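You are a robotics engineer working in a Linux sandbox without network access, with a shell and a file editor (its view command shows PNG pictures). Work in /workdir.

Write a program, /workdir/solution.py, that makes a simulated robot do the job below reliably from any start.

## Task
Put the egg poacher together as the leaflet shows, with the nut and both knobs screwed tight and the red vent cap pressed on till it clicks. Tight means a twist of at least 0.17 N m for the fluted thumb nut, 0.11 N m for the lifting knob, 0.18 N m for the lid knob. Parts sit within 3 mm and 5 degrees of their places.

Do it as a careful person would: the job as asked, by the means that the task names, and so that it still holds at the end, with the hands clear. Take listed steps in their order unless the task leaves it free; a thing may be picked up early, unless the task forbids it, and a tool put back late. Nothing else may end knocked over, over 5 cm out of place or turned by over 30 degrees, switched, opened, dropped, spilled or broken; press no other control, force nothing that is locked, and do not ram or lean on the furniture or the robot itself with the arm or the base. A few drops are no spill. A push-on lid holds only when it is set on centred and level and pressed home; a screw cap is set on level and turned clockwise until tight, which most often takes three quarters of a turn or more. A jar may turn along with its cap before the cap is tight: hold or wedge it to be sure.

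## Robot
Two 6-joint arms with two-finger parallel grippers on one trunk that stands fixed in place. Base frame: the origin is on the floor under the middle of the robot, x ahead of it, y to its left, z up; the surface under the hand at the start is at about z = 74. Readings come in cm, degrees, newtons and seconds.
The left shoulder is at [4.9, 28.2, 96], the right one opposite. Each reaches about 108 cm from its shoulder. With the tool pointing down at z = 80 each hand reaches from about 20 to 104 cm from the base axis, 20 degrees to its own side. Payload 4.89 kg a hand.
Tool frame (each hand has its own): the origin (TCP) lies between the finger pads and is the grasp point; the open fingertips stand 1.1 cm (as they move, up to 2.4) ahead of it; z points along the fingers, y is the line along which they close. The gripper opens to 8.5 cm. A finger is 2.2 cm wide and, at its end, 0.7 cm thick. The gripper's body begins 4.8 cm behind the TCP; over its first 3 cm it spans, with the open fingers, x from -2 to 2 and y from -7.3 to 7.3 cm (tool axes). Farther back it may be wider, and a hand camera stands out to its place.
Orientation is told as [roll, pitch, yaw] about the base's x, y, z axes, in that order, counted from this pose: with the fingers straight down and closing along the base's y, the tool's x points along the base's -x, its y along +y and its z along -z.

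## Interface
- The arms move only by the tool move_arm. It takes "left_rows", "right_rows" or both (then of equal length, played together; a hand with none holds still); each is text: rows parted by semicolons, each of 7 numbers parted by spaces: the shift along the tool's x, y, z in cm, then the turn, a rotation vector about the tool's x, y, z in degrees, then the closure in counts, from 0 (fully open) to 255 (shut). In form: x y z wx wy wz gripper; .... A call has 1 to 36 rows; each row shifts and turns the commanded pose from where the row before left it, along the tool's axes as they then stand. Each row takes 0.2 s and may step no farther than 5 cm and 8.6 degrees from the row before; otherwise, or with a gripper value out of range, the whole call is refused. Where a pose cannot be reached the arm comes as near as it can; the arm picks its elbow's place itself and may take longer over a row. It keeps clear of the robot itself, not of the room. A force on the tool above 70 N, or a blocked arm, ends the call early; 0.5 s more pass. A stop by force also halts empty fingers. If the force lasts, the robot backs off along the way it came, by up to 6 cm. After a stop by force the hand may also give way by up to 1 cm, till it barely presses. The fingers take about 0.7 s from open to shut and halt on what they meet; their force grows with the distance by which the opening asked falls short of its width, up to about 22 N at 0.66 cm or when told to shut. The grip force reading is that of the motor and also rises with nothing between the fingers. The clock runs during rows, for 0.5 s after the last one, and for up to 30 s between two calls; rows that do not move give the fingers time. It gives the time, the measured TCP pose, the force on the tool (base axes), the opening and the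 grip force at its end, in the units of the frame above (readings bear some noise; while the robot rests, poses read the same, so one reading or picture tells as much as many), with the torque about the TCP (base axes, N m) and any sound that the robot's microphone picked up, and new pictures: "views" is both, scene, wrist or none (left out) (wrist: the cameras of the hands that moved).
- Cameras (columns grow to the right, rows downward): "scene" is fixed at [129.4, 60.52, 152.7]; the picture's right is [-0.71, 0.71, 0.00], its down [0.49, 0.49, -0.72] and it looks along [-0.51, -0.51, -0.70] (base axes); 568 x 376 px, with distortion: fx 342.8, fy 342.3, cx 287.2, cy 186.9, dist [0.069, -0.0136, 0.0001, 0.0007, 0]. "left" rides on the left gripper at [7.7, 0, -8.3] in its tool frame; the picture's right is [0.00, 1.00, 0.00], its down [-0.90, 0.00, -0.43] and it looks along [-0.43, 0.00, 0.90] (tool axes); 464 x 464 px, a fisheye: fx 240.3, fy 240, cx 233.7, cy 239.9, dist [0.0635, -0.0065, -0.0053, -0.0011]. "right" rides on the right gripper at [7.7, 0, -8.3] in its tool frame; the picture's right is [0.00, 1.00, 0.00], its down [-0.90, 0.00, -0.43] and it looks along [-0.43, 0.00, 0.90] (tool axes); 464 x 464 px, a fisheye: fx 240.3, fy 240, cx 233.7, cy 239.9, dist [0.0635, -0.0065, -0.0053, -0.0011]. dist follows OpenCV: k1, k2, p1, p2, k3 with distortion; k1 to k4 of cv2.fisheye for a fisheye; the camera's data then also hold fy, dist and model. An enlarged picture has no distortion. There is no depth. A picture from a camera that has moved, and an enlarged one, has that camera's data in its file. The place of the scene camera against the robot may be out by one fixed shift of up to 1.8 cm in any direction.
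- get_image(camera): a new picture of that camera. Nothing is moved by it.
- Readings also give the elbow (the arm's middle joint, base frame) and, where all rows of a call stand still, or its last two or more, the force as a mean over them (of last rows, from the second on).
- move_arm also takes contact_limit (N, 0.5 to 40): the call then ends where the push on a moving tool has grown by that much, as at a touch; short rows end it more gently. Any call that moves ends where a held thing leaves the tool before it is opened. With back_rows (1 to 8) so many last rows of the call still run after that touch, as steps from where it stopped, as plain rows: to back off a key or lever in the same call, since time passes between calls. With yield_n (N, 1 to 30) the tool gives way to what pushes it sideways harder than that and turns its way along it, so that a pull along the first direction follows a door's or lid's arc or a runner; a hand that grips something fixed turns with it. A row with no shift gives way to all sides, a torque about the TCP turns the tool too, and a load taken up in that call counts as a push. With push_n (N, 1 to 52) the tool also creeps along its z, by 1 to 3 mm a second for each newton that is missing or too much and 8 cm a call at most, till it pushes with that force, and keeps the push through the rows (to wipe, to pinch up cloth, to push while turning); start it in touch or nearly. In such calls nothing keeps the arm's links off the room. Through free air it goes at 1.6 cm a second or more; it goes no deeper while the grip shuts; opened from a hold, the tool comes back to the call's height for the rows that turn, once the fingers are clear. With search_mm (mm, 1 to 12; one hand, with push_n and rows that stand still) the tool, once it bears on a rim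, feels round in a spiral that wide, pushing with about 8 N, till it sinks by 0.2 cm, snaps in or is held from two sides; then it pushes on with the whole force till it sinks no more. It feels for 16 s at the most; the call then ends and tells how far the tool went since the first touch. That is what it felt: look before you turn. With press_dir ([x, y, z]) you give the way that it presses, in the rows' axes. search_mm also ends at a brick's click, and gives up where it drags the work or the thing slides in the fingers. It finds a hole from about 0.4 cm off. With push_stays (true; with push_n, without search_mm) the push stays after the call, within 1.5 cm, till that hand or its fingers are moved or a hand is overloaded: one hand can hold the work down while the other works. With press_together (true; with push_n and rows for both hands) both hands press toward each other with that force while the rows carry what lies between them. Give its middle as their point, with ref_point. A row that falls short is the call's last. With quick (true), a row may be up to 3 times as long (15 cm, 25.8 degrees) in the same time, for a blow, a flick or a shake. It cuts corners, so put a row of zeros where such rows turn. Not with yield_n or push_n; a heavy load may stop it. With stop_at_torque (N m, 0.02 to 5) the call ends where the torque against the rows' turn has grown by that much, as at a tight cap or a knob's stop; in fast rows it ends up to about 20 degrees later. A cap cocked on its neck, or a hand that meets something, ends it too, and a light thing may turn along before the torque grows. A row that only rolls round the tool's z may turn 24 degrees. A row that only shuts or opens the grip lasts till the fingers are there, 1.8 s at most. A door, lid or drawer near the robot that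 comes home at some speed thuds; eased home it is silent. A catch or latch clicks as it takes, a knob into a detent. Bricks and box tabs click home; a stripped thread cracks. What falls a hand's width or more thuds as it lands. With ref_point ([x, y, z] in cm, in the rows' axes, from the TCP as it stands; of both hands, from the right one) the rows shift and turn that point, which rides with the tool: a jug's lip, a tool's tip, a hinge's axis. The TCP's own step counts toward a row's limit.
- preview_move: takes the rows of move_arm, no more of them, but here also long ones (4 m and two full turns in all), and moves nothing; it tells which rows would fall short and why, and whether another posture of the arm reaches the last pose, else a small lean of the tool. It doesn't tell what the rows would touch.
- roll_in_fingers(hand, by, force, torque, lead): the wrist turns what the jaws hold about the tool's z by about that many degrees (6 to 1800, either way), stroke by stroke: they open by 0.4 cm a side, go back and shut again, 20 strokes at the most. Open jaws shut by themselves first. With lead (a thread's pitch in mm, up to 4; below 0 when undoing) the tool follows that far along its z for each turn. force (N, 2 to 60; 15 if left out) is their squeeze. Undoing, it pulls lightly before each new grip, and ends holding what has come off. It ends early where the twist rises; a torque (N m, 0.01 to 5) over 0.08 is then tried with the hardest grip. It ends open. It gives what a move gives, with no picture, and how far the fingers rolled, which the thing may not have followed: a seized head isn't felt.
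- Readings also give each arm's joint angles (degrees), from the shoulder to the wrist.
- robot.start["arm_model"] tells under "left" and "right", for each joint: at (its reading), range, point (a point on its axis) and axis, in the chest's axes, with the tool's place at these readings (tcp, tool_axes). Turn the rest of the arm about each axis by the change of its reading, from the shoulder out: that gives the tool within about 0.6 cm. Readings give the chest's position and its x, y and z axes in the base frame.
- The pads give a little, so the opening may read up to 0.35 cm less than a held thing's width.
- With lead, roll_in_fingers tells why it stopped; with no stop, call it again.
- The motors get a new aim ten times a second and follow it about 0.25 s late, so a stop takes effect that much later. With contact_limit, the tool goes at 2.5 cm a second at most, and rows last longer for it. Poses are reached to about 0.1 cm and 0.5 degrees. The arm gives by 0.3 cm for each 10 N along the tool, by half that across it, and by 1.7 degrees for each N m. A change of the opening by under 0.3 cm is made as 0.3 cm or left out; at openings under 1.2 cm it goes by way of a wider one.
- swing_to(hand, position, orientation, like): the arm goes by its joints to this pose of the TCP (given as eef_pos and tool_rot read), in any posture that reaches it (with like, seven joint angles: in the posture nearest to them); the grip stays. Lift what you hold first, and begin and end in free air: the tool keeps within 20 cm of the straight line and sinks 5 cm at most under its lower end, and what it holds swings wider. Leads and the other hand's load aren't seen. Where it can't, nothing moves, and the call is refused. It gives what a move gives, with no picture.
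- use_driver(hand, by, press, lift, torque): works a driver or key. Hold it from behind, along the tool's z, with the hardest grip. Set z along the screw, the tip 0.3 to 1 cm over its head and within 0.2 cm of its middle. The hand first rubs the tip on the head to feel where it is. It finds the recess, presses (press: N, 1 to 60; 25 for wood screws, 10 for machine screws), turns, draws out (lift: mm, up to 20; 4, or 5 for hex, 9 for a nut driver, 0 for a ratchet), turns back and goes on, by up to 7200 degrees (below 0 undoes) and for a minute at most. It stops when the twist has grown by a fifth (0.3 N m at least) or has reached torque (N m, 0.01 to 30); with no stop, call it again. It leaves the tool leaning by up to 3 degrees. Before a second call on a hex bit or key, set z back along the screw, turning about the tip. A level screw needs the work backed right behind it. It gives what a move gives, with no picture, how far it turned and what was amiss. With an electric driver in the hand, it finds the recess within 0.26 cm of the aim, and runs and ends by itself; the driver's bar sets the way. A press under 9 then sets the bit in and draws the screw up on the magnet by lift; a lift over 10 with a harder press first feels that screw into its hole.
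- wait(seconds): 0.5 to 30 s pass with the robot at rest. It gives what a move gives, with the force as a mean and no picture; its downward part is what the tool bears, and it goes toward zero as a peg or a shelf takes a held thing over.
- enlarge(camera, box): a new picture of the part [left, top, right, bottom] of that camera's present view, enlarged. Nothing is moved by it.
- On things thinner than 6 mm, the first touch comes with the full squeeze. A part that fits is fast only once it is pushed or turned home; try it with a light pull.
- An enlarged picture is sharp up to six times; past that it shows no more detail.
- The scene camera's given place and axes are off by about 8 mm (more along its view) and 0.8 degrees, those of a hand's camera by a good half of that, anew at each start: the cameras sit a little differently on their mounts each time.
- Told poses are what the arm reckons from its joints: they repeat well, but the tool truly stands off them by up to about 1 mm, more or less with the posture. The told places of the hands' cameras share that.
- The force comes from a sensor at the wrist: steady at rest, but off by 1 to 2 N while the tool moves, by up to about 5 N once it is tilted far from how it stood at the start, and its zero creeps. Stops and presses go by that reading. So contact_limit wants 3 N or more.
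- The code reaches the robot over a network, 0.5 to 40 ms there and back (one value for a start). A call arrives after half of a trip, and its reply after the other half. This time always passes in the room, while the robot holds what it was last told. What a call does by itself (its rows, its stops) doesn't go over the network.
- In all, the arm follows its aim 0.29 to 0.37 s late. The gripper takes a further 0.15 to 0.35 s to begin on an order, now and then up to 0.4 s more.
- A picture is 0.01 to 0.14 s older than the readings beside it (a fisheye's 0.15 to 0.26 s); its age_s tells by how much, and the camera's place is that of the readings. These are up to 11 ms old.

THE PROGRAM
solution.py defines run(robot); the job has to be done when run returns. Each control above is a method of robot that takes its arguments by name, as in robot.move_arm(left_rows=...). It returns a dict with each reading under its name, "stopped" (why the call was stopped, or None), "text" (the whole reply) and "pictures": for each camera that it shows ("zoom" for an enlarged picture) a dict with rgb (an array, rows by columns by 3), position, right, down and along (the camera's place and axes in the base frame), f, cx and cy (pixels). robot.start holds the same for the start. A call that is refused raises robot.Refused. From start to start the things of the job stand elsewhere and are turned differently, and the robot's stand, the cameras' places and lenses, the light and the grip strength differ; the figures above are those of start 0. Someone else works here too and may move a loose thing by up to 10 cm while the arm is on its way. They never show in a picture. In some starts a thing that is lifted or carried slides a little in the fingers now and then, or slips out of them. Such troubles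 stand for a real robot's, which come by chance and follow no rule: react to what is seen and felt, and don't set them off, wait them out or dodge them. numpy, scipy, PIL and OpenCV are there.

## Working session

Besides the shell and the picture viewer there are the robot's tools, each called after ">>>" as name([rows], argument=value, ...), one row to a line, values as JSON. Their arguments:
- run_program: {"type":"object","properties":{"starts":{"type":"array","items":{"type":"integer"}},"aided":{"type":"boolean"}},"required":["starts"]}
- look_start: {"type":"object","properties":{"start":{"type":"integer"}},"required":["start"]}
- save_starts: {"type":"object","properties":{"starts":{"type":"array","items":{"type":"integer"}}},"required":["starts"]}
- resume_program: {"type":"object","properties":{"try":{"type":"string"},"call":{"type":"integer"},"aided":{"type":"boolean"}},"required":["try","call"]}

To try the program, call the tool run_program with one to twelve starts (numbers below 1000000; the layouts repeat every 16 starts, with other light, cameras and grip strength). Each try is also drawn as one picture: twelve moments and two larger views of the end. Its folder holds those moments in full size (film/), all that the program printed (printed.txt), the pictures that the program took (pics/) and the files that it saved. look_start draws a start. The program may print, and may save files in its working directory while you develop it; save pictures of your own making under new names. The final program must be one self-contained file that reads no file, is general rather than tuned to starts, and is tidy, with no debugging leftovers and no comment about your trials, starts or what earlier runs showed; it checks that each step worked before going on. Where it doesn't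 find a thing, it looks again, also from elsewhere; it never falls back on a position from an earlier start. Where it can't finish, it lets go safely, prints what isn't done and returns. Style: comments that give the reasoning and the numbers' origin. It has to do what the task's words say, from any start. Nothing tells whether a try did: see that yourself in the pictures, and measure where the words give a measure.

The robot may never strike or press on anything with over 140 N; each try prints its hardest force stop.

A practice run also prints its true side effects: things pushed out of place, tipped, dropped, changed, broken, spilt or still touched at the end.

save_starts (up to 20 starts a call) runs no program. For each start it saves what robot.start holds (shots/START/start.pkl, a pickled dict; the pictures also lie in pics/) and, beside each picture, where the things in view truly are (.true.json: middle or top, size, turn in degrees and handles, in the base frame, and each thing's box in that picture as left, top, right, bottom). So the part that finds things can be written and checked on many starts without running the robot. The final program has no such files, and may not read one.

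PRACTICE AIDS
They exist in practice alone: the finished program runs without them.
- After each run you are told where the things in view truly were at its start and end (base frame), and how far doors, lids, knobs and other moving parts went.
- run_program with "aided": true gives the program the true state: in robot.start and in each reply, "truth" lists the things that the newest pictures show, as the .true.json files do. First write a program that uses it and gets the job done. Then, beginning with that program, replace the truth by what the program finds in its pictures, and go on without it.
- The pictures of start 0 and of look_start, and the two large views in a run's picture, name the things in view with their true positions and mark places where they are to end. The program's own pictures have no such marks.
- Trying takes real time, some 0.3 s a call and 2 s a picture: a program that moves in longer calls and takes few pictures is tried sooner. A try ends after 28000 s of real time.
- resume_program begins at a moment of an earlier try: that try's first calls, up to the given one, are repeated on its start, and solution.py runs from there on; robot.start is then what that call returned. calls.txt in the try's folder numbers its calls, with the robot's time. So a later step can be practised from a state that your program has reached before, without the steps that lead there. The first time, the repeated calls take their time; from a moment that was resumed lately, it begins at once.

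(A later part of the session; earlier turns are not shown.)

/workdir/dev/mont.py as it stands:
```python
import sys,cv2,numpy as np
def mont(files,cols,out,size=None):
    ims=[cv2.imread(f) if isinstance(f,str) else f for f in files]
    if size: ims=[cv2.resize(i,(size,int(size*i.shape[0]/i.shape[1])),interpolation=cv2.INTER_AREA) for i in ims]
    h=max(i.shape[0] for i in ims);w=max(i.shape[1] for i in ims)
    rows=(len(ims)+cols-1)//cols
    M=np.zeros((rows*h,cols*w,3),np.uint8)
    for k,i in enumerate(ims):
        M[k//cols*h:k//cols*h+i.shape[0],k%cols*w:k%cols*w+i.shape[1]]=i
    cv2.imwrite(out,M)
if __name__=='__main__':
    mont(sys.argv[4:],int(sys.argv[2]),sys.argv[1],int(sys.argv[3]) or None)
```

```bash
cd /workdir; cat dev/hook.py dev/st.py dev/tr.py dev/xq.py dev/c0.py dev/d1.py; cat src/40_arm.py
```

```text
# ======================= DEV HOOK =======================
import sys, os, pickle, json, time
class Tap:
    def __init__(s, robot):
        s.r = robot; s.start = robot.start; s.Refused = robot.Refused; s.n = 0; s.log = open('log.txt', 'w', buffering=1); s.t = 0; s.rec = []
    def __getattr__(s, name):
        def f(**k):
            t0 = time.time()
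            r = getattr(s.r, name)(**k); s.n += 1; s.t = r.get('t', s.t); s.last = r
            h = k.get('hand') or ('left' if 'left_rows' in k else 'right' if 'right_rows' in k else None)
            o = {a: b for a, b in k.items() if not a.endswith('_rows')}
            n = len(k[h + '_rows'].split(';')) if name == 'move_arm' else ''
            x = ''
            if h: x = f"{h[0]} p{r[h+'_eef_pos']} r{r[h+'_tool_rot']} F{r[h+'_contact_force']} T{r[h+'_wrist_torque']} op{r[h+'_opening']}".replace(', ', ' ')
            extra = ''
            if name not in ('enlarge', 'get_image'):
                extra = ' | '.join(l for l in r['text'].split('\n') if l and not l.startswith(('left joints','right joints','left_', 'right_', 't:', 'chest', 'truth')))[:400]
            say(f"  #{s.n} t{s.t} {name}{n} {o or ''} {x} {extra}")
            s.rec.append((name, k, {a: ({c: {d: e for d, e in p.items() if d != 'rgb'} for c, p in b.items()} if a == 'pictures' else b) for a, b in r.items()}))
            return r
        return f
def say(*a):
    print(*a, file=TAP.log)
def pp(T): return f"({T[0,3]:.2f} {T[1,3]:.2f} {T[2,3]:.2f} y{yaw_of(T):.1f} t{tilt_of(T):.1f})"
def p6(T): return '[' + ' '.join(f'{v:.2f}' for v in six_of(T)) + ']'
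KIND = {'poacher pan':PAN,'pan handle':HANDLE,'three-armed trivet':TRIVET,'cup plate':PLATE,'poaching cup':CUP,'poacher lid':LID,'finger guard':GUARD,'fluted thumb nut':NUT,'lifting knob':LIFTING_KNOB,'lid knob':LID_KNOB,'vent cap':CAP,'leaflet':LEAFLET}
def true_pose(t):
    k=KIND[t['name']];T=level(t['centre'][0],t['centre'][1],t['foot_top_z'][0],t['yaw'])
    if k is PAN: return T@shift(-2.8)
    if k is HANDLE: return T@shift(-7.8)
    if k is TRIVET: return T@shift(0,-1.98)
    if k is LID: return T@turn(z=-90)
    if k is LEAFLET: return T@turn(z=-90)@shift(9.55)
    if k is LIFTING_KNOB: return T@turn(z=30)
    return T
def overlay(view, items, tag):
    im = cv2.convertScaleAbs(np.ascontiguousarray(view.rgb[:, :, ::-1]), alpha=1.3)
    for (shape, pose), col in zip(items, [(0,255,0),(255,0,255),(255,255,0),(0,255,255)]*4):
        for u in view.outline(shape, pose, 300)[1]: im[int(round(u[1])), int(round(u[0]))] = col
    cv2.putText(im, tag, (3, 14), 0, 0.5, (0, 255, 255), 1)
    cv2.imwrite(f'ov_{TAP.n:03d}_{tag.split()[0]}.jpg', im)
import pickle
ALLK=[*COUNTS,LEAFLET,HANDLED_PAN,UNSEEN,FILLED_PLATE]
class _P(pickle.Pickler):
    def persistent_id(s,o):
        if isinstance(o,Kind): return ('k',ALLK.index(o))
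        if type(o).__name__=='Tap': return ('r',0)
        if isinstance(o,type) and globals().get(o.__name__) is o and o.__module__==Kind.__module__: return ('c',o.__name__)
def dump(o,f): _P(open(f,'wb')).dump(o)
def undump(f,robot=None):
    class U(pickle.Unpickler):
        def persistent_load(s,p): return ALLK[p[1]] if p[0]=='k' else robot if p[0]=='r' else globals()[p[1]]
    return U(open(f,'rb')).load()
# tracing of the real program (dev only)
def wrapm(cls,name,before=None,after=None):
    f=getattr(cls,name)
    def g(self,*a,**k):
        if before: say(before(self,*a,**k))
        t0=time.time()
        try: r=f(self,*a,**k)
        except Trouble as e:
            if not getattr(e,'said',0): say('TROUBLE in',name,':',e);e.said=1
            raise
        if after: say(after(self,r,*a,**k),f'({time.time()-t0:.0f}s)')
        return r
    setattr(cls,name,g)
_locate=locate
def locate(kind,views,pose,span,sweep=0.0,sigma=UPRIGHT):
    p,sh=_locate(kind,views,pose,span,sweep,sigma)
    who=sys._getframe(1).f_code.co_name
    if who=='measure': who=sys._getframe(2).f_code.co_name
    if who not in('identify','survey'):
        say('see',who,kind.name,pp(p),'moved',p6(inv(pose)@p),f'share {sh:.2f}')
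        for i,v in enumerate(views): overlay(v,[(kind.shape,p)],f'{who}{i} {kind.name} {sh:.2f}')
    return p,sh
wrapm(Fitter,'survey',after=lambda W,r:f'SURVEY table {W.table:.2f} '+'; '.join(p.kind.name+pp(p.pose) for p in W.parts)+' mounts '+' '.join(p6(h.mount) for h in W.hands))
wrapm(Fitter,'scan',after=lambda W,r,*a:'scan '+' '.join(f'{f.part.kind.name}{pp(f.part.pose)}{f.merit:.2f}' for f in r))
wrapm(Fitter,'take',lambda W,p,m:f'TAKE {p.kind.name} {pp(p.pose)} {m.hand.name} lean {180-tilt_of(p.pose@m.grip.hold):.0f} cost {m.grip.cost:.1f} width {m.grip.width} fits {m.grip.fits} draw {None if m.draw is None else m.draw[:2,3].round(1)}',lambda W,r,p,m:'hold vs grip '+p6(inv(m.grip.hold)@m.hand.hold)+' bias '+p6(m.hand.taken[1])+f' share {m.hand.taken[2]:.2f}')
wrapm(Fitter,'inspect',after=lambda W,r,p:f'INSPECT {p.kind.name} {p6(inv(p.base.pose@p.seat)@p.pose)} -> {r}');wrapm(Fitter,'adjust',lambda W,h,s:'ADJUST');wrapm(Fitter,'find_pan',lambda W:'FIND PAN')
wrapm(Fitter,'see_hold',after=lambda W,r,h:f'slid {r:.2f} hold vs grip '+p6(inv(h.grip.hold)@h.hold))
wrapm(Fitter,'put_down',lambda W,h,p,*a:f'PUT {h.part.kind.name} {pp(p)} {h.name} lean {180-tilt_of(p@h.hold):.0f}')
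wrapm(Fitter,'lower',after=lambda W,r,h,*a:f'LOWERED {h.part.kind.name} left {r:.2f} push {h.push if h.tare is not None else 0:.1f}')
wrapm(Fitter,'screw',lambda W,h,*a:'SCREW')
wrapm(Fitter,'tighten',lambda W,h,t,z,p:f"TIGHTEN zero {z}",lambda W,r,*a:f'TIGHT {r}')
wrapm(Fitter,'find_again',lambda W,p:f'FIND {p.kind.name}',lambda W,r,p:f'FOUND {pp(p.pose)}')
wrapm(Fitter,'fetch');wrapm(Fitter,'insert');wrapm(Fitter,'press_cap',lambda *a:'PRESS',lambda W,r,c:f'PRESSED {c.fast}');wrapm(Fitter,'finish');wrapm(Fitter,'put_right')
wrapm(Fitter,'clues',after=lambda W,r,*a:'CLUES '+' '.join(f'{x.middle.round(1)}{x.span}:{x.score:.2f}' for x in r))
wrapm(Fitter,'hint',after=lambda W,r,*a:f'hint {pp(r.pose)} {r.merit:.2f}')
wrapm(Fitter,'examine',lambda W,p,h:'EXAMINE '+pp(h.pose),lambda W,r,p,*a:f'EXAMINED {r} {pp(p.pose)} fallen {p.fallen}')
wrapm(Fitter,'sweeps',lambda W,p:f'SWEEPS {p.kind.name} {pp(p.pose)}',lambda W,r,p:f'strokes {r and len(r.poses)}')
wrapm(Fitter,'stand',after=lambda W,r,p,t:f'STAND {len(t)} takes, cost {r.cost:.1f} {pp(r.goal)}')
wrapm(Fitter,'find_stud',after=lambda W,r,h,t,s:f'STUD {(r-s)[:2,3].round(2)}');wrapm(Fitter,'unscrew',lambda *a:'UNSCREW');wrapm(Fitter,'install');wrapm(Fitter,'clear_hands',lambda W:'CLEAR')
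_ev=evidence
def evidence(shape,views,pose):
    r=_ev(shape,views,pose);say(f'    ev {pp(pose)} {r[0]:.0f} {r[1]:.2f}');return r
_do=Fitter.install
def do_step(W,step):
    say('STEP',sum(p.base is not None for p in W.parts),step.kind.name,'call',TAP.n,'t',TAP.t)
    return _do(W,step)
Fitter.install=do_step
_pr=Fitter.put_right
def put_right(W):
    if sys._getframe(2).f_code.co_name=='assemble' or any(p.lost for p in W.parts): dump(W,f'state_{TAP.n}.pkl')
    return _pr(W)
Fitter.put_right=put_right
_run=run
def run(robot):
    global TAP
    TAP=robot=Tap(robot)
    if 'arm_model' not in robot.start or robot.start['t']>0:
        f=open('/workdir/dev/resume.txt').read().split()[0];TAP.n=int(f.split('_')[-1][:-4])
        W=undump('/workdir/runs/'+f,robot)
        try: W.assemble();print('assembled')
        except Trouble as e: print('Stopped',e)
        W.clear_hands()
    else: _run(robot)
wrapm(Fitter,'wring',lambda *a:'WRING')
import traceback
_ft=Fitter.finish
def _guard(name):
    f=getattr(Fitter,name)
    def g(W,*a,**k):
        try: return f(W,*a,**k)
        except Trouble: raise
        except Exception:
            say('FAULT',traceback.format_exc());print('FAULT',traceback.format_exc());raise
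    setattr(Fitter,name,g)
for n in ('finish','install','put_right','survey'): _guard(n)
wrapm(Fitter,'start_thread',after=lambda W,r,h,t:f'STARTED {r}')

# resume 046_start113 with a state from 047
_und=undump
def undump(f,robot=None):
    W=_und(f,robot)
    for h in W.hands:
        h.read(robot.start);h.aim=h.pose
    cups=[p for p in W.parts if p.kind is CUP]
    cups[0].pose=level(63.1,42.4,W.table,-80);cups[1].pose=level(57.7,19.0,W.table,-177)
    h=W.hands[0];nut=W.the(NUT);h.closure=255
    nut.pose=shift(*h.pose[:2,3],W.table);nut.lost=True
    return W
del STEPS[2:]
exec(open('/workdir/dev/lib.py').read())
exec(open('/workdir/dev/st.py').read())
import time
def pp(T): return f"({T[0,3]:.2f} {T[1,3]:.2f} {T[2,3]:.2f} y{yaw_of(T):.1f} t{tilt_of(T):.1f})"
def crop(v,shape,pose,size=440,r=2.6,dr=True):
    c=v.pixels(apply(pose,shape.middle));h=r/v.pixel_size(apply(pose,shape.middle));k=size/2/h
    M=np.array([[k,0,size/2-k*c[0]],[0,k,size/2-k*c[1]]])
    im=cv2.warpAffine(cv2.convertScaleAbs(np.ascontiguousarray(v.rgb[:,:,::-1]),alpha=1.2),M,(size,size),flags=cv2.INTER_CUBIC)
    if dr:
        for u in v.outline(shape,pose,500)[1]: cv2.circle(im,tuple(np.rint(M@[*u,1]).astype(int)),1,(0,255,0),-1)
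    return im
def wides(name=None):
    for f in sorted(glob.glob('/workdir/runs/*/wide_*.pkl'),key=lambda f:(f.split('/')[-2],int(f.split('_')[-1][:-4]))):
        W,view,part,last,tr=undump(f)
        if name in (None,part.kind.name) and tr and tr[0][0][2]>70: yield f[14:],W,view,part,last,tr
exec(open('/workdir/dev/c0.py').read())
import re
def pics_of(run):
    files=sorted(glob.glob(run+'/pics/*.png'),key=lambda f:int(os.path.basename(f).split('_')[0]));files=[f for f in files if not os.path.basename(f).startswith('000')]
    out={};k=0
    for l in open(run+'/log.txt'):
        if l.startswith('  #') and (' enlarge ' in l or ' get_image ' in l):
            out[int(l.split()[0][1:])]=files[k];k+=1
    return out
if __name__=='__main__':
    run='/workdir/runs/026_start37';F=pics_of(run)
    W=undump(run+'/state_517.pkl');h=W.hands[0];pan=W.the(PAN)
    print(pp(pan.pose))
    BOWL=Shape([PAN.shape.solids[0]],[ring(9.18,7,n=96)],floor=4.7)
    ims=[]
    for n in (510,511,519,520):
        v=View(load(F[n]),h.mount);print(n,F[n],v.lens['f'],1/v.pixel_size(pan.middle))
        for shape in (HANDLED_PAN.shape,BOWL):
          for dx in (-.3,0,.3,.6):
            p,s=fit(shape,[v],shift(dx)@pan.pose);print('  ',dx,pp(p),round(s,2))
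        ims.append(crop(v,HANDLED_PAN.shape,pan.pose,600,20))
    cv2.imwrite('/workdir/pics/m.png',np.vstack([np.hstack(ims[:2]),np.hstack(ims[2:])]))
# ----------------------------------------------------------------------------
# An arm's reach and bulk
# ----------------------------------------------------------------------------

UP = np.array([0.0, 0.0, 1.0])
PAD_BALLS = 24


@lru_cache(maxsize=64)
def hand_balls(opening):
    """Balls (x, y, z, radius) that fill the gripper, by its stated sizes. The
    pads come first, and the last four are its body and camera."""
    tip, y = tip_ahead(opening), opening / 2
    pads = [(x, s * (y + 0.35), tip - z, 0.36)
            for s in (1, -1) for x in (-0.78, -0.26, 0.26, 0.78) for z in (0.34, 0.9, 1.5)]
    finger = [(x, y + 0.75, tip - z, 0.65) for x in (-0.45, 0.45) for z in (1.6, 2.4, 3.2)]
    finger += [(x, y + 1.5, tip - 4.8, 1.4) for x in (-0.6, 0.6)] + [(0, y / 2 + 3.4, -4.9, 1.9), (0, 4.6, -7.2, 2.2)]
    body = [(0, 0, -8.7, 3.9), (0, 0, -12, 4.3), (8.2, 0, -9.5, 2.3), (5.5, 0, -11, 1.5)]
    return np.array(pads + [(x, s * y, z, r) for s in (1, -1) for x, y, z, r in finger] + body)


@lru_cache(maxsize=64)
def hand_solids(opening):
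    """What the gripper hides of its own camera's view."""
    tip, y = tip_ahead(opening), opening / 2
    pad = block(-1.1, 1.1, y, y + 0.7, tip - 3.75, tip)
    back = np.vstack([block(-0.9, 0.9, y + 0.6, y + 1.4, tip - 1.0, tip - 0.8),
                      block(-1.3, 1.3, y, y + 1.7, tip - 4.8, tip - 3.8)])
    link = np.vstack([block(-1.9, 1.9, y + 0.1, y + 3.1, tip - 4.0, tip - 3.9), block(-2, 2, 0.6, 6.8, -8, -7)])
    body = block(-3.4, 3.4, -4, 4, -12, -4.8)
    return [Solid(s * [1, side, 1]) for s in (pad, back, link) for side in (1, -1)] + [Solid(body)]


class Arm:
    """The elbow-up posture of an arm, solved in closed form. A posture is six
    angles (radians): heading, upper arm from upright, elbow, wrist pitch from
    level, wrist swing, and the tool's roll from the arm's heading."""

    def __init__(self, model, chest):
        points, axes = np.array(model["point"]), np.array(model["axis"])
        self.shoulder = apply(chest, points[0])
        side = (points - points[0]) @ axes[1]
        flat = points - np.outer(side, axes[1])
        self.inward = np.sign(side[1])
        self.offset = side[5]
        self.upper, self.fore = np.linalg.norm(flat[3] - flat[1]), np.linalg.norm(flat[4] - flat[3])
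        self.wrist = abs((points[6] - points[5]) @ axes[5])
        self.spare = 0.0             # cm; grows if the arm touches something after all
        self.length = abs((np.array(model["tcp"]) - points[5]) @ axes[6])

    def solve(self, poses):
        """Postures for these poses, and which of them are within reach."""
        tool_x, tool_z = poses[..., :3, 0], poses[..., :3, 2]
        w = poses[..., :3, 3] - self.length * tool_z - self.shoulder
        out = np.maximum(np.hypot(w[..., 0], w[..., 1]), 20)
        heading = np.arctan2(w[..., 1], w[..., 0]) - np.arcsin(self.offset / out)
        ahead, left = self.plane(heading)
        pitch = np.arctan2(-(tool_z * ahead).sum(-1), -tool_z[..., 2])
        swing = np.arcsin(np.clip((tool_z * left).sum(-1), -1, 1))
        link = np.cos(pitch)[..., None] * ahead - np.sin(pitch)[..., None] * UP
        roll = np.arctan2(-(tool_x * np.cross(link, tool_z)).sum(-1), -(tool_x * link).sum(-1))
        r, z = ((w - self.wrist * link) * ahead).sum(-1), (w - self.wrist * link)[..., 2]
        cosine = (r * r + z * z - self.upper ** 2 - self.fore ** 2) / (2 * self.upper * self.fore)
        elbow = np.arccos(np.clip(cosine, -1, 1))
        lift = np.arctan2(r, z) - np.arctan2(self.fore * np.sin(elbow), self.upper + self.fore * np.cos(elbow))
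        # Well inside the joints' ranges: elbow 2 to 164, roll up to 175 degrees.
        ok = (elbow > math.radians(11)) & (elbow < math.radians(155)) & (abs(roll) < math.radians(166))
        return np.stack([heading, lift, elbow, pitch, swing, roll], -1), ok

    @staticmethod
    def plane(heading):
        c, s = np.cos(heading), np.sin(heading)
        return np.stack([c, s, 0 * c], -1), np.stack([-s, c, 0 * c], -1)

    def links(self, q):
        heading, lift, elbow, pitch, swing, roll = (q[..., k, None] for k in range(6))
        ahead, left = self.plane(heading[..., 0])
        bend = self.shoulder + self.upper * (np.sin(lift) * ahead + np.cos(lift) * UP)
        wrist = bend + self.fore * (np.sin(lift + elbow) * ahead + np.cos(lift + elbow) * UP)
        link = np.cos(pitch) * ahead - np.sin(pitch) * UP
        tool_z = np.sin(swing) * left - np.cos(swing) * np.cross(link, left)
        tool_x = -np.cos(roll) * link - np.sin(roll) * np.cross(link, tool_z)
        return left, bend, wrist, wrist + self.offset * left + self.wrist * link, tool_x, tool_z

    def poses(self, q):
        *_, head, tool_x, tool_z = self.links(q)
        T = np.zeros(q.shape[:-1] + (4, 4))
        T[..., :3, :] = np.stack([tool_x, np.cross(tool_z, tool_x), tool_z, head + self.length * tool_z], -1)
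        T[..., 3, 3] = 1
        return T

    def balls(self, q):
        """Balls that fill the links of this UR5e arm. The housing at the elbow is
        its bulkiest piece, and the one that comes nearest to the leaflet."""
        left, bend, wrist, head, _, tool_z = self.links(q)
        side = self.inward * left
        housing = bend + (self.shoulder - bend) * 3 / self.upper
        link = (head - wrist - self.offset * left) / self.wrist
        # Each run of balls: its two ends, the radii there, and how many.
        runs = [(self.shoulder + 13.9 * side, bend + 13.9 * side, 5.3, 5.3, 18),
                (housing + 10 * side, housing + 17 * side, 8.55, 8.55, 4),
                (bend, bend + 8 * side, 6.9, 6.9, 3),
                (bend + side, wrist + side, 6.3, 4.8, 12),
                (wrist - 1.5 * side, wrist + 13.4 * side, 5, 5, 5),
                (wrist + 13.4 * side - 1.7 * link, head, 5, 5, 5),
                (head - 2 * tool_z, head + 9 * tool_z, 4.8, 4.5, 4)]
        points = [a + (b - a) * t for a, b, *_, n in runs for t in np.linspace(0, 1, n)]
        return np.stack(points, -2), np.concatenate([np.linspace(*run[2:]) for run in runs]) + self.spare
```

```bash
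cd /workdir; grep -v "^  #\|see settled" runs/061_start113/log.txt | cut -c1-200 | grep -B12 -A6 "EXAMINED True" | grep -v "^CLUES\|^hint" | head -120; grep -n "refused" runs/061_start113/log.txt | cut -c1-200
```

```text
EXAMINED False (68.71 -9.06 78.90 y29.9 t47.1) fallen True (22s)
EXAMINE (61.79 -7.39 75.65 y60.8 t97.0)
    ev (61.33 -7.02 75.94 y60.4 t96.7) -734 0.07
    ev (60.42 -6.98 74.34 y23.7 t41.7) -170 0.38
    ev (60.62 -6.63 74.49 y-11.9 t37.8) -362 0.25
    ev (59.59 -6.32 74.59 y19.5 t49.4) -415 0.27
    ev (59.47 -6.13 74.63 y10.0 t49.1) -443 0.24
    ev (61.41 -4.93 76.01 y53.0 t113.0) -723 0.05
    ev (60.67 -5.15 74.10 y-2.1 t33.5) -463 0.05
    ev (60.09 -5.31 73.98 y-6.0 t15.4) -478 0.07
see examine nut (60.43 -7.02 74.34 y23.1 t42.0) moved [-0.00 -0.04 -0.01 -1.24 0.04 -1.79] share 0.33
    ev (60.43 -7.02 74.34 y23.1 t42.0) -74 0.44
EXAMINED True (60.43 -7.02 74.34 y23.1 t42.0) fallen True (21s)
FOUND (60.43 -7.02 74.34 y23.1 t42.0) (735s)
STAND 389 takes, cost 9.6 (57.75 -8.06 74.12 y53.3 t10.0) (0s)
TAKE nut (60.43 -7.02 74.34 y23.1 t42.0) left lean 24 cost 2.7 width 2.45 fits False draw None
see seize nut (60.43 -7.07 74.34 y23.0 t42.0) moved [-0.01 -0.04 -0.02 0.08 0.02 -0.10] share 0.06
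    ev (60.43 -7.07 74.34 y23.0 t42.0) -260 0.07
TROUBLE in take : the nut is not where it was
--
EXAMINE (44.53 -16.31 84.47 y-5.9 t31.1)
    ev (44.72 -16.60 82.73 y-19.8 t32.9) 85 0.63
    ev (45.54 -17.96 83.40 y-38.3 t86.8) -152 0.41
    ev (43.98 -17.26 83.07 y1.9 t34.1) 47 0.60
    ev (42.57 -18.37 83.42 y-16.9 t72.8) -339 0.02
    ev (44.16 -16.93 83.10 y13.4 t26.7) 32 0.56
    ev (42.67 -16.73 83.41 y2.8 t41.4) -12 0.47
    ev (46.79 -15.82 84.21 y-58.5 t116.0) -209 0.36
    ev (44.17 -16.24 82.83 y-8.7 t12.8) 56 0.63
see examine nut (44.22 -16.21 82.84 y-8.0 t14.6) moved [0.05 0.04 -0.00 1.47 -1.53 0.35] share 0.64
    ev (44.22 -16.21 82.84 y-8.0 t14.6) 63 0.64
EXAMINED True (44.22 -16.21 82.84 y-8.0 t14.6) fallen True (19s)
FOUND (44.22 -16.21 82.84 y-8.0 t14.6) (45s)
STAND 54 takes, cost 8.4 (54.75 -5.06 73.98 y22.0 t0.0) (1s)
TAKE nut (44.22 -16.21 82.84 y-8.0 t14.6) left lean 52 cost 2.4 width 2.45 fits False draw None
see seize nut (45.10 -15.31 82.84 y-11.0 t14.6) moved [0.72 1.01 -0.24 -0.74 -0.17 -2.93] share 0.52
    ev (45.10 -15.31 82.84 y-11.0 t14.6) 6 0.52
TROUBLE in take : the nut needs another grip
--
EXAMINED False (66.43 22.58 74.71 y13.8 t51.4) fallen True (14s)
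EXAMINE (50.86 25.01 75.12 y67.3 t89.9)
    ev (50.21 25.35 74.99 y66.9 t89.7) -1264 0.09
    ev (48.77 23.03 74.49 y-28.1 t65.2) -707 0.17
    ev (49.22 22.43 76.17 y-54.4 t114.2) -564 0.19
    ev (47.91 26.28 74.82 y15.9 t42.7) -153 0.43
    ev (49.71 23.34 76.36 y-33.5 t123.6) -886 0.14
    ev (49.16 24.32 74.50 y0.4 t49.8) -683 0.16
    ev (49.24 22.49 76.23 y-102.7 t114.3) -587 0.19
    ev (50.08 23.25 73.84 y18.0 t20.8) -613 0.16
see examine nut (47.97 26.23 74.78 y16.3 t43.1) moved [0.04 -0.07 -0.00 0.33 0.01 0.20] share 0.31
    ev (47.97 26.23 74.78 y16.3 t43.1) -14 0.49
EXAMINED True (47.97 26.23 74.78 y16.3 t43.1) fallen True (18s)
FOUND (47.97 26.23 74.78 y16.3 t43.1) (243s)
STAND 686 takes, cost 1.7 (54.75 27.94 73.98 y16.3 t0.0) (1s)
TAKE nut (47.97 26.23 74.78 y16.3 t43.1) left lean 18 cost 0.4 width 2.45 fits False draw None
see seize nut (48.05 27.45 74.78 y14.2 t43.1) moved [0.25 0.85 -0.83 -0.32 -1.39 -1.52] share 0.11
    ev (48.05 27.45 74.78 y14.2 t43.1) -205 0.11
TROUBLE in take : the nut is not where it was
--
EXAMINED False (53.93 17.65 74.92 y23.7 t78.9) fallen True (16s)
EXAMINE (49.74 23.42 74.97 y9.2 t65.3)
    ev (49.05 23.75 74.90 y23.8 t69.7) -579 0.19
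    ev (48.78 24.38 76.26 y-179.9 t131.2) -771 0.21
    ev (48.01 25.52 74.15 y4.7 t44.8) -132 0.43
    ev (47.51 23.00 74.66 y13.7 t58.3) -356 0.20
    ev (48.98 24.43 74.71 y10.8 t46.1) -147 0.33
    ev (49.16 23.73 74.49 y-28.6 t68.1) -586 0.28
    ev (49.42 22.97 74.31 y-14.2 t37.9) -433 0.20
    ev (48.50 23.28 73.89 y-25.6 t10.9) -344 0.22
see examine nut (48.07 25.48 74.12 y4.7 t45.2) moved [0.05 -0.05 0.00 0.41 0.17 -0.02] share 0.47
    ev (48.07 25.48 74.12 y4.7 t45.2) -132 0.44
EXAMINED True (48.07 25.48 74.12 y4.7 t45.2) fallen True (21s)
FOUND (48.07 25.48 74.12 y4.7 t45.2) (521s)
STAND 375 takes, cost 4.1 (36.75 27.94 73.98 y64.7 t0.0) (1s)
TAKE nut (48.07 25.48 74.12 y4.7 t45.2) right lean 24 cost 1.2 width 2.45 fits False draw None
see seize nut (48.03 25.72 74.12 y4.8 t45.2) moved [-0.02 0.17 -0.17 0.00 0.03 0.03] share 0.01
    ev (48.03 25.72 74.12 y4.8 t45.2) -320 0.01
TROUBLE in take : the nut is not where it was
333:TROUBLE in examine : a move was refused: row 1 steps farther than a row can; nothing moved
3144:TROUBLE in examine : a move was refused: row 1 steps farther than a row can; nothing moved
3458:TROUBLE in examine : a move was refused: row 1 steps farther than a row can; nothing moved
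3921:TROUBLE in examine : a move was refused: row 1 steps farther than a row can; nothing moved
4140:TROUBLE in examine : a move was refused: row 1 steps farther than a row can; nothing moved
4314:TROUBLE in examine : a move was refused: row 1 steps farther than a row can; nothing moved
4898:TROUBLE in examine : a move was refused: row 1 steps farther than a row can; nothing moved
```

```bash
cd /workdir; n=$(grep -n "refused" runs/061_start113/log.txt | head -1 | cut -d: -f1); sed -n "$((n-8)),$((n+3))p" runs/061_start113/log.txt | cut -c1-330; ls runs/046_start113/pics | sed -n '225,236p'; ls runs/061_start113 | head; cat runs/061_start113/printed.txt | tail -20
```

```text
    ev (68.32 27.02 74.12 y-16.7 t26.6) -763 0.03
see examine nut (66.96 24.71 74.31 y4.0 t41.4) moved [-0.02 -0.01 -0.01 -0.77 0.02 4.62] share 0.11
    ev (66.96 24.71 74.31 y4.0 t41.4) -595 0.12
EXAMINED False (66.96 24.71 74.31 y4.0 t41.4) fallen True (19s)
EXAMINE (34.05 24.76 76.32 y-153.2 t119.6)
  #293 t657.1 move_arm16  l p[35.09 31.55 85.12] r[-0.1 -23.8 -100.3] F[0.8 1.8 -0.3] T[-0.24 0.1 -0.02] op8.53 
  #294 t657.1 enlarge {'camera': 'left', 'box': [183, 191, 296, 304]}  
  #295 t659.6 move_arm36  l p[27.96 30.03 91.74] r[-9.4 -18.3 -72.4] F[0.6 2.2 -0.2] T[-0.29 0.08 0.0] op8.53 left hand out of reach, approached as far as the arm can: row 7 (row 7: the arm would meet the robot's body; short by 1.7 cm and 5.0 degrees)
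TROUBLE in examine : a move was refused: row 1 steps farther than a row can; nothing moved
EXAMINE (32.63 24.87 76.64 y158.9 t119.5)
  #296 t662.4 move_arm10  l p[33.8 31.52 85.36] r[-0.3 -24.0 -102.7] F[0.9 1.9 1.0] T[-0.19 0.07 -0.01] op8.53 
  #297 t662.4 enlarge {'camera': 'left', 'box': [183, 190, 297, 304]}  
1079_zoom.json
1079_zoom.png
107_zoom.json
107_zoom.png
1081_zoom.json
1081_zoom.png
1083_zoom.json
1083_zoom.png
1085_zoom.json
1085_zoom.png
1087_zoom.json
1087_zoom.png
calls.txt
film
film.png
log.txt
ov_1009_examine0.jpg
ov_1009_examine1.jpg
ov_1009_examine2.jpg
ov_1015_examine0.jpg
ov_1015_examine1.jpg
ov_1015_examine2.jpg
Trying again, since the nut was not found again.
Trying again, since the nut is not where it was.
Trying again, since the nut needs another grip.
Trying again, since the nut needs another grip.
Trying again, since the nut needs another grip.
Trying again, since the nut needs another grip.
Trying again, since the nut needs another grip.
Trying again, since the nut was not gripped.
Trying again, since the nut was not found again.
Trying again, since the nut was not found again.
Trying again, since the nut is not where it was.
Trying again, since the nut is not where it was.
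Trying again, since the nut was not found again.
Trying again, since the nut was not found again.
Stopped the nut could not be fitted
```

```bash
cd /workdir; for f in runs/0[2-5]*/log.txt; do grep -v "^  #\|see settled" $f | awk -v f=${f:5:13} '/^FIND /{k=$2" "$3} /^    ev/{e=$(NF-1)" "$NF} /^EXAMINED True/{l=$0; getline a; getline b; getline c; getline d; getline g; print f, k, e, substr(l,15,45), (a b c d g ~ /TROUBLE/)}' ; done 2>/dev/null | cut -c1-130 | sed 's/FOUND.*//' | head -120
```

```text
022_start10/l finger guard t0.6) 1417 (91.21 -2.81 74.01 y-13.1 t0.0) fallen False  0
022_start6/lo vent cap t0.7) 183 (92.53 -10.93 73.87 y-7.6 t6.1) fallen True ( 0
022_start6/lo vent cap t1.2) 284 (70.12 -24.31 75.42 y-153.2 t179.0) fallen Tr 0
022_start6/lo vent cap t0.5) 403 (69.12 -27.25 75.40 y12.0 t179.8) fallen True 0
022_start6/lo vent cap t2.0) 386 (68.94 -27.33 75.39 y-166.9 t179.8) fallen Tr 0
022_start6/lo vent cap t0.6) 466 (69.35 -27.28 75.40 y154.9 t179.8) fallen Tru 0
022_start6/lo vent cap t8.8) 298 (69.40 -27.53 75.39 y-51.3 t179.7) fallen Tru 0
022_start6/lo vent cap t0.3) 421 (69.42 -27.68 75.40 y147.6 t179.5) fallen Tru 0
022_start6/lo vent cap t0.4) 145 (68.91 -27.70 73.89 y133.7 t6.4) fallen True  0
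022_start6/lo vent cap t6.1) 340 (70.18 -27.35 75.41 y-39.9 t179.7) fallen Tru 0
022_start6/lo vent cap t0.1) 258 (68.92 -27.70 73.99 y-25.7 t0.0) fallen False 0
023_start14/l vent cap 321 0.73 (81.31 24.62 74.82 y5.9 t90.7) fallen True (1 0
023_start14/l vent cap 318 1.00 (81.28 24.39 73.96 y-16.0 t0.0) fallen False  0
023_start14/l nut  511 0.72 (57.41 -19.60 76.32 y166.1 t177.3) fallen Tru 0
023_start14/l nut  -63 0.42 (52.50 -25.64 72.52 y-9.1 t3.2) fallen True ( 0
023_start8/lo nut  17 0.57 (68.82 36.75 75.56 y-2.8 t71.5) fallen True ( 1
023_start8/lo lifting knob 784 0.92 (84.60 15.79 74.76 y-6.5 t72.5) fallen True ( 0
023_start8/lo lifting knob 358 0.92 (77.59 17.86 73.97 y139.5 t0.0) fallen False  0
023_start8/lo lid knob 495 0.70 (80.62 33.53 76.94 y169.4 t178.4) fallen True 0
023_start8/lo lid knob -5 0.45 (68.56 37.07 74.58 y-0.3 t62.5) fallen True ( 1
023_start8/lo finger guard 1044 0.86 (84.44 8.39 73.97 y-16.1 t0.0) fallen False ( 0
023_start8/lo cup  1752 0.94 (55.76 -2.83 73.97 y-178.2 t0.0) fallen False 0
023_start8/lo cup  1481 0.92 (59.45 19.61 74.43 y177.8 t0.1) fallen True ( 0
023_start8/lo cup  1654 0.98 (53.63 -3.20 73.97 y27.3 t0.0) fallen False ( 0
023_start8/lo handle  -161 0.43 (22.28 1.02 72.82 y0.8 t2.5) fallen True (13s 1
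023_start8/lo trivet  1615 0.87 (56.53 20.88 79.99 y51.4 t26.2) fallen True ( 0
023_start8/lo trivet  1964 0.96 (46.60 44.51 73.97 y81.1 t0.0) fallen False ( 0
023_start8/lo plate  2497 0.88 (49.02 12.10 80.91 y30.1 t0.2) fallen True (1 0
023_start8/lo plate  2822 0.96 (41.57 -15.14 73.97 y0.5 t0.0) fallen False ( 0
023_start8/lo finger guard 973 0.76 (49.35 20.20 83.02 y-9.6 t16.4) fallen True ( 0
023_start8/lo finger guard 1039 0.85 (68.63 26.83 73.97 y-10.2 t0.0) fallen False  0
024_start24/l vent cap 918 0.90 (71.02 4.28 74.82 y32.0 t87.8) fallen True (1 0
024_start24/l vent cap 415 1.00 (71.78 5.98 73.95 y-39.0 t0.0) fallen False ( 0
024_start24/l nut  960 0.74 (72.27 29.45 76.46 y172.2 t179.9) fallen True 0
024_start24/l nut  650 0.70 (74.75 33.05 75.29 y144.8 t94.3) fallen True  0
024_start24/l nut  426 0.80 (74.55 32.95 73.95 y-5.5 t0.0) fallen False ( 0
024_start24/l lifting knob 540 0.75 (83.58 -2.68 74.87 y4.4 t73.3) fallen True (1 0
024_start24/l lifting knob 653 0.93 (74.62 11.87 73.95 y-24.7 t0.0) fallen False  0
024_start24/l nut  560 0.69 (83.35 45.95 74.66 y35.2 t69.9) fallen True ( 0
024_start24/l nut  492 0.84 (74.60 47.84 73.95 y-7.9 t0.0) fallen False ( 0
024_start24/l cup  2362 0.94 (89.57 25.32 73.95 y-166.1 t0.0) fallen False 0
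024_start24/l nut  632 0.63 (58.89 9.91 76.98 y-174.0 t179.5) fallen True 0
024_start24/l handle  255 0.65 (57.14 21.24 74.42 y-110.1 t3.9) fallen True  0
024_start24/l handle  1250 0.93 (84.92 18.35 73.95 y160.1 t0.0) fallen False  0
024_start24/l trivet  1776 0.86 (61.16 17.43 79.47 y94.9 t34.5) fallen True ( 0
024_start24/l trivet  2528 0.96 (43.51 48.15 73.95 y94.9 t0.0) fallen False ( 0
024_start24/l lid  1216 0.64 (57.82 16.60 80.61 y114.3 t11.4) fallen True  0
024_start24/l lid  3116 0.86 (71.78 -3.10 73.95 y86.5 t0.0) fallen False ( 0
024_start30/l vent cap 1197 0.87 (67.92 54.67 75.66 y-131.7 t179.7) fallen Tru 0
024_start30/l vent cap 1142 0.88 (71.27 45.44 75.66 y-175.4 t179.7) fallen Tru 0
024_start30/l vent cap 1128 0.87 (71.23 45.30 75.65 y-176.5 t179.4) fallen Tru 0
024_start30/l vent cap 1156 0.89 (71.23 45.39 75.65 y-179.8 t179.8) fallen Tru 0
024_start30/l vent cap 1086 0.86 (71.25 45.47 75.65 y-175.5 t179.6) fallen Tru 0
024_start30/l vent cap 1112 0.87 (71.18 45.42 75.65 y-173.2 t179.6) fallen Tru 0
024_start30/l vent cap 1138 0.88 (71.10 45.17 75.65 y-172.5 t179.9) fallen Tru 0
024_start30/l vent cap 1175 0.89 (70.96 45.58 75.63 y179.9 t179.8) fallen True 0
024_start30/l vent cap 1096 0.86 (71.33 45.38 75.65 y-174.5 t179.3) fallen Tru 0
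024_start30/l vent cap 1113 0.87 (70.98 45.06 75.64 y148.7 t179.6) fallen True 0
024_start30/l vent cap 1108 0.86 (71.38 45.20 75.68 y174.0 t179.6) fallen True 0
024_start30/l vent cap 1118 0.86 (71.35 45.19 75.64 y-175.3 t178.8) fallen Tru 0
024_start30/l vent cap 1214 0.90 (71.78 45.82 75.67 y179.1 t179.7) fallen True 0
024_start30/l vent cap 1131 0.87 (71.21 45.04 75.68 y174.3 t179.4) fallen True 0
024_start30/l vent cap 1174 0.88 (71.16 45.25 75.65 y-178.5 t179.4) fallen Tru 0
024_start30/l vent cap 1155 0.89 (71.27 45.29 75.64 y-174.5 t179.7) fallen Tru 0
024_start30/l vent cap 1147 0.88 (71.12 44.83 75.63 y-172.0 t179.1) fallen Tru 0
024_start30/l vent cap 1138 0.87 (71.17 44.91 75.65 y-178.6 t179.7) fallen Tru 0
024_start30/l nut  731 0.77 (50.71 -18.66 74.62 y44.2 t69.6) fallen True  0
024_start30/l lifting knob 1019 0.87 (50.79 36.27 75.40 y26.9 t96.6) fallen True ( 0
024_start30/l lifting knob 703 0.73 (60.22 39.29 75.41 y-6.4 t96.5) fallen True ( 0
024_start30/l lifting knob 708 0.98 (60.27 39.16 73.96 y-7.6 t0.0) fallen False ( 0
024_start30/l lid knob 671 0.85 (66.69 25.98 74.87 y-30.5 t62.8) fallen True  0
024_start30/l lid knob 812 0.95 (66.09 30.40 73.96 y7.1 t0.0) fallen False (1 0
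024_start30/l vent cap 1297 0.93 (69.34 17.23 75.64 y-166.1 t179.3) fallen Tru 0
024_start30/l vent cap 750 0.91 (54.18 21.16 74.82 y-29.1 t89.7) fallen True  0
024_start30/l vent cap 431 1.00 (54.23 21.42 73.96 y-44.4 t0.0) fallen False  0
024_start30/l lid knob 874 0.76 (84.07 43.08 76.96 y175.4 t179.0) fallen True 0
024_start30/l lid knob 826 0.80 (72.68 39.36 74.89 y26.2 t65.0) fallen True ( 0
024_start30/l lid knob 817 0.95 (72.23 39.25 73.96 y-1.8 t0.0) fallen False ( 0
024_start30/l trivet  2183 0.93 (70.06 -3.64 77.77 y68.2 t35.4) fallen True ( 0
024_start30/l trivet  2179 0.96 (64.35 -25.22 73.96 y38.1 t0.0) fallen False  0
024_start30/l lid  3213 0.88 (64.51 7.27 77.95 y116.5 t25.5) fallen True ( 0
024_start30/l lid  3722 0.93 (69.29 -44.63 73.96 y85.9 t0.0) fallen False  0
025_start39/l cup  2147 0.94 (106.48 23.53 73.87 y142.0 t0.0) fallen False 0
025_start39/l lifting knob 646 0.94 (103.30 39.06 73.87 y9.9 t0.0) fallen False ( 0
025_start39/l cup  2392 0.96 (77.91 30.51 73.87 y148.8 t0.0) fallen False  0
025_start41/l vent cap 286 1.00 (97.03 9.98 73.98 y11.0 t0.0) fallen False (1 0
025_start41/l vent cap 289 1.00 (97.03 9.97 73.98 y5.0 t0.0) fallen False (19 0
025_start41/l vent cap 289 1.00 (97.05 9.99 73.98 y1.1 t0.0) fallen False (17 0
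025_start41/l vent cap 285 1.00 (97.04 10.01 73.98 y-51.7 t0.0) fallen False  0
025_start41/l vent cap 278 1.00 (97.03 10.01 73.98 y-0.3 t0.0) fallen False ( 0
025_start41/l vent cap 285 1.00 (97.01 9.98 73.98 y30.2 t0.0) fallen False (1 0
025_start41/l vent cap 293 1.00 (97.05 9.87 73.98 y13.1 t8.3) fallen True (17 0
025_start41/l vent cap 280 1.00 (97.04 10.00 73.98 y-1.5 t0.0) fallen False ( 0
025_start41/l vent cap 282 1.00 (97.03 9.98 73.98 y14.1 t0.0) fallen False (1 0
025_start41/l vent cap 286 1.00 (97.04 10.03 73.98 y-1.9 t0.0) fallen False ( 0
025_start41/l vent cap 278 1.00 (97.03 9.99 73.98 y26.7 t0.0) fallen False (1 0
025_start41/l vent cap 284 1.00 (97.05 10.02 73.98 y7.0 t0.0) fallen False (1 0
025_start41/l vent cap 276 1.00 (97.04 10.01 73.98 y-38.7 t0.0) fallen False  0
025_start41/l vent cap 289 1.00 (97.05 10.01 73.98 y15.4 t0.0) fallen False ( 0
025_start42/l finger guard 1576 0.88 (91.31 -2.74 74.02 y0.1 t0.0) fallen False (2 0
025_start42/l trivet  2304 0.96 (61.61 44.62 74.02 y24.6 t0.0) fallen False ( 0
025_start48/l lifting knob 655 0.95 (95.06 5.30 73.99 y-6.7 t0.0) fallen False (1 0
025_start54/l vent cap 429 1.00 (92.19 -11.08 74.03 y10.7 t0.0) fallen False  0
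025_start54/l plate  3698 0.96 (62.52 -48.36 74.03 y32.0 t0.0) fallen False  0
025_start59/l nut  646 0.76 (99.46 4.81 74.79 y47.4 t73.4) fallen True (2 0
025_start59/l nut  482 0.69 (77.64 14.28 74.70 y-17.0 t70.7) fallen True  0
025_start59/l nut  381 0.77 (74.52 14.31 73.97 y11.5 t0.0) fallen False ( 0
025_start59/l cup  2433 0.97 (68.16 43.42 73.97 y-95.7 t0.0) fallen False  0
026_start37/l handle  1210 0.94 (92.83 5.87 73.98 y100.8 t0.0) fallen False ( 0
026_start37/l handle  1202 0.94 (92.82 5.86 73.98 y100.8 t0.0) fallen False ( 0
026_start37/l handle  1215 0.94 (92.83 5.85 73.98 y100.7 t0.0) fallen False ( 0
026_start37/l handle  1219 0.95 (54.00 29.08 73.98 y0.2 t0.0) fallen False (2 0
026_start37/l trivet  1976 0.92 (55.87 33.10 73.98 y-1.7 t0.0) fallen False ( 0
026_start37/l trivet  2210 0.94 (55.89 32.76 73.98 y115.7 t0.0) fallen False  0
026_start37/l trivet  2088 0.94 (54.95 32.73 73.98 y110.7 t0.0) fallen False  0
026_start37/l trivet  -140 0.52 (114.95 45.02 79.06 y60.9 t47.0) fallen True  1
026_start37/l trivet  219 0.54 (114.86 48.40 79.06 y69.2 t46.5) fallen True  1
026_start37/l trivet  -72 0.52 (113.88 46.12 80.04 y124.4 t46.4) fallen True 1
026_start37/l trivet  614 0.62 (114.51 40.63 79.67 y-10.3 t47.7) fallen True 1
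026_start37/l trivet  1293 0.65 (114.20 49.96 79.70 y61.9 t46.2) fallen True  1
```

```bash
cd /workdir; python3 dev/mont.py pics/m.png 2 500 runs/046_start113/pics/227_zoom.png runs/046_start113/pics/232_zoom.png runs/046_start113/pics/2160_zoom.png runs/046_start113/pics/2167_zoom.png; ls runs/061_start113/film runs/061_start113/*.pkl
```

```text
runs/061_start113/state_1351.pkl
runs/061_start113/state_166.pkl
runs/061_start113/state_1810.pkl
runs/061_start113/state_1915.pkl
runs/061_start113/state_2130.pkl
runs/061_start113/state_2596.pkl
runs/061_start113/state_536.pkl
runs/061_start113/state_801.pkl
runs/061_start113/state_828.pkl
runs/061_start113/state_833.pkl
runs/061_start113/state_839.pkl
runs/061_start113/state_844.pkl
runs/061_start113/state_847.pkl
runs/061_start113/state_855.pkl

runs/061_start113/film:
00_290s.png
01_457s.png
02_657s.png
03_1042s.png
04_1452s.png
05_2231s.png
06_3060s.png
07_4405s.png
08_5149s.png
09_6333s.png
10_7402s.png
11_8850s.png
```

View /workdir/pics/m.png

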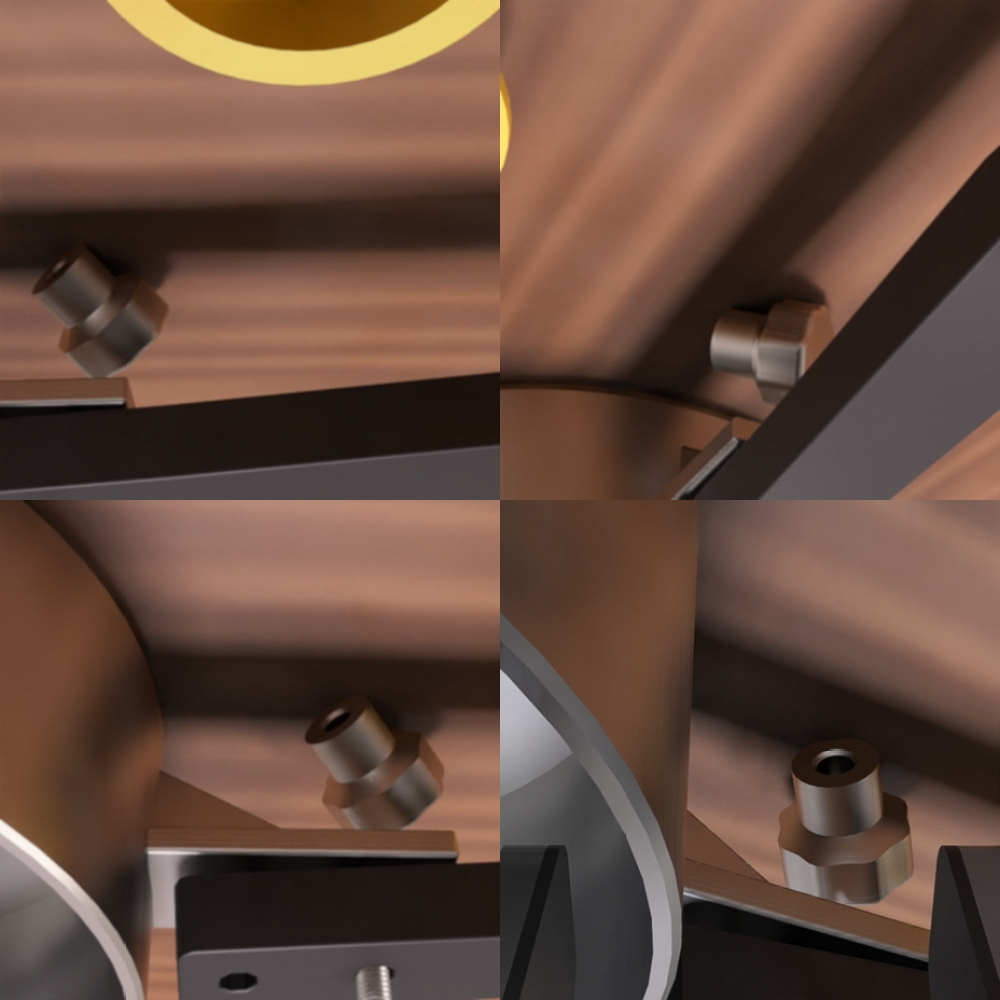

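```bash
cd /workdir; cp -r src src_bak_ctx16; for f in runs/0[3-5]*/log.txt runs/02[7-9]*/log.txt; do grep -v "^  #\|see settled" $f | awk -v f=${f:5:13} '/^FIND /{k=$2" "$3} /^    ev/{e=$(NF-1)" "$NF; s=$NF} /^EXAMINED True/{l=$0; getline a; getline b; getline c; getline d; getline g; if (s<0.72) print f, k, e, substr(l,15,45), (a b c d g ~ /TROUBLE/)}' ; done 2>/dev/null | cut -c1-130 | head -60; grep -n "def clues" -A22 src/60_work.py
```

```text
038_start73/l handle  127 0.56 (95.28 12.12 74.41 y35.9 t28.9) fallen True ( 0
038_start73/l handle  -42 0.50 (95.52 11.75 74.25 y34.8 t27.1) fallen True ( 0
038_start73/l handle  177 0.60 (95.89 11.25 74.48 y39.3 t29.0) fallen True ( 0
038_start73/l handle  234 0.63 (96.28 10.73 74.44 y40.4 t29.5) fallen True ( 0
038_start73/l handle  -6 0.51 (105.24 19.63 75.65 y-138.7 t23.3) fallen Tru 1
038_start73/l handle  203 0.62 (95.62 11.31 75.56 y37.6 t27.6) fallen True ( 1
038_start73/l handle  -145 0.48 (96.37 10.82 74.40 y41.1 t2.4) fallen True (1 0
038_start73/l handle  299 0.69 (94.32 8.43 74.40 y40.9 t23.2) fallen True (1 1
038_start73/l handle  -6 0.48 (60.92 4.59 75.27 y90.0 t4.2) fallen True (21 1
038_start73/l handle  70 0.55 (94.91 13.65 79.23 y41.9 t46.0) fallen True ( 1
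038_start73/l handle  294 0.62 (95.28 11.40 77.50 y42.0 t35.1) fallen True ( 0
038_start73/l handle  38 0.54 (96.09 9.78 74.53 y42.3 t25.8) fallen True (1 0
038_start79/l handle  -125 0.49 (39.15 2.50 74.11 y88.7 t13.0) fallen True (1 0
038_start79/l handle  -330 0.42 (37.52 0.65 79.67 y86.6 t19.3) fallen True (2 0
040_start73/l handle  -225 0.43 (65.33 77.57 74.92 y1.4 t82.8) fallen True (1 0
040_start73/l handle  -315 0.42 (76.99 75.69 75.80 y4.1 t86.8) fallen True (1 0
040_start73/l handle  -202 0.44 (97.79 77.29 75.48 y-170.0 t97.2) fallen True 0
040_start73/l handle  -193 0.46 (105.90 77.43 75.34 y-172.6 t83.8) fallen Tru 0
040_start73/l handle  -72 0.48 (85.40 75.73 75.79 y36.4 t90.6) fallen True ( 0
044_start86/l vent cap 119 0.64 (92.60 -10.82 73.96 y-10.1 t0.0) fallen False 0
044_start97/l nut  502 0.65 (75.64 7.05 75.38 y57.5 t95.4) fallen True (2 0
027_start56/l nut  934 0.71 (74.27 44.64 76.49 y158.3 t179.8) fallen True 0
027_start56/l nut  587 0.68 (71.79 57.05 75.36 y141.7 t95.2) fallen True  0
028_start58/l finger guard 44 0.63 (50.94 -5.02 75.19 y-2.1 t18.1) fallen True ( 1
028_start69/l nut  27 0.44 (74.70 15.37 77.17 y-6.8 t53.1) fallen True ( 0
279:    def clues(self, view, part, last):
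280-        """Where a lost part may lie: at patches of its hue that no other part explains, on the table or
281-        on what stands in front of it. A grey part makes no patch on others, so there it is guessed."""
282-        kind, pan, clues = part.kind, self.the(PAN), []
283-        known = [other for other in self.parts if not other.astray
284-                 and (kind not in HUE_OF or other.kind in (kind, LEAFLET))]
285-        for score, _, pose in HueMap(view, self.table, known).sightings(kind, 4, True):
286-            way = view.pose[:3, 3] - pose[:3, 3]
287-            poses = np.array([shift(*(way * height / way[2])) @ pose for height in np.arange(0, 15, 0.25)])
288-            free = self.room_for(part, poses) > -0.4
289-            landings = [poses[0], *poses[1:][free[1:] & ~free[:-1]]]
290-            clues += [Clue(min(score, 0.6), apply(landing, kind.shape.middle), 2.5)
291-                      for landing in landings if score > FAINT]
292-        if kind not in HUE_OF and flat_gap(last, pan.pose) < 30:
293-            heights = (0.45, 4.0, 7.0) if self.the(LID).loose else (8.5,)       # its floor, the plate, its rim; the lid
294-            clues += [Clue(FAINT, pan.pose[:3, 3] + (z + kind.shape.middle[2]) * UP, 9.0) for z in heights]
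295-        return clues + [Clue(FAINT, apply(last, kind.shape.middle), 8.0)] * (not kind.girth)
296-
297-    def hint(self, hand, part, clue):
298-        """The pose near a clue that best matches one close-up."""
299-        kind = part.kind
300-        part.pose = shift(*clue.middle - kind.shape.middle)
301-        views = self.views_of(hand, part, clue.span + 2.5)
```

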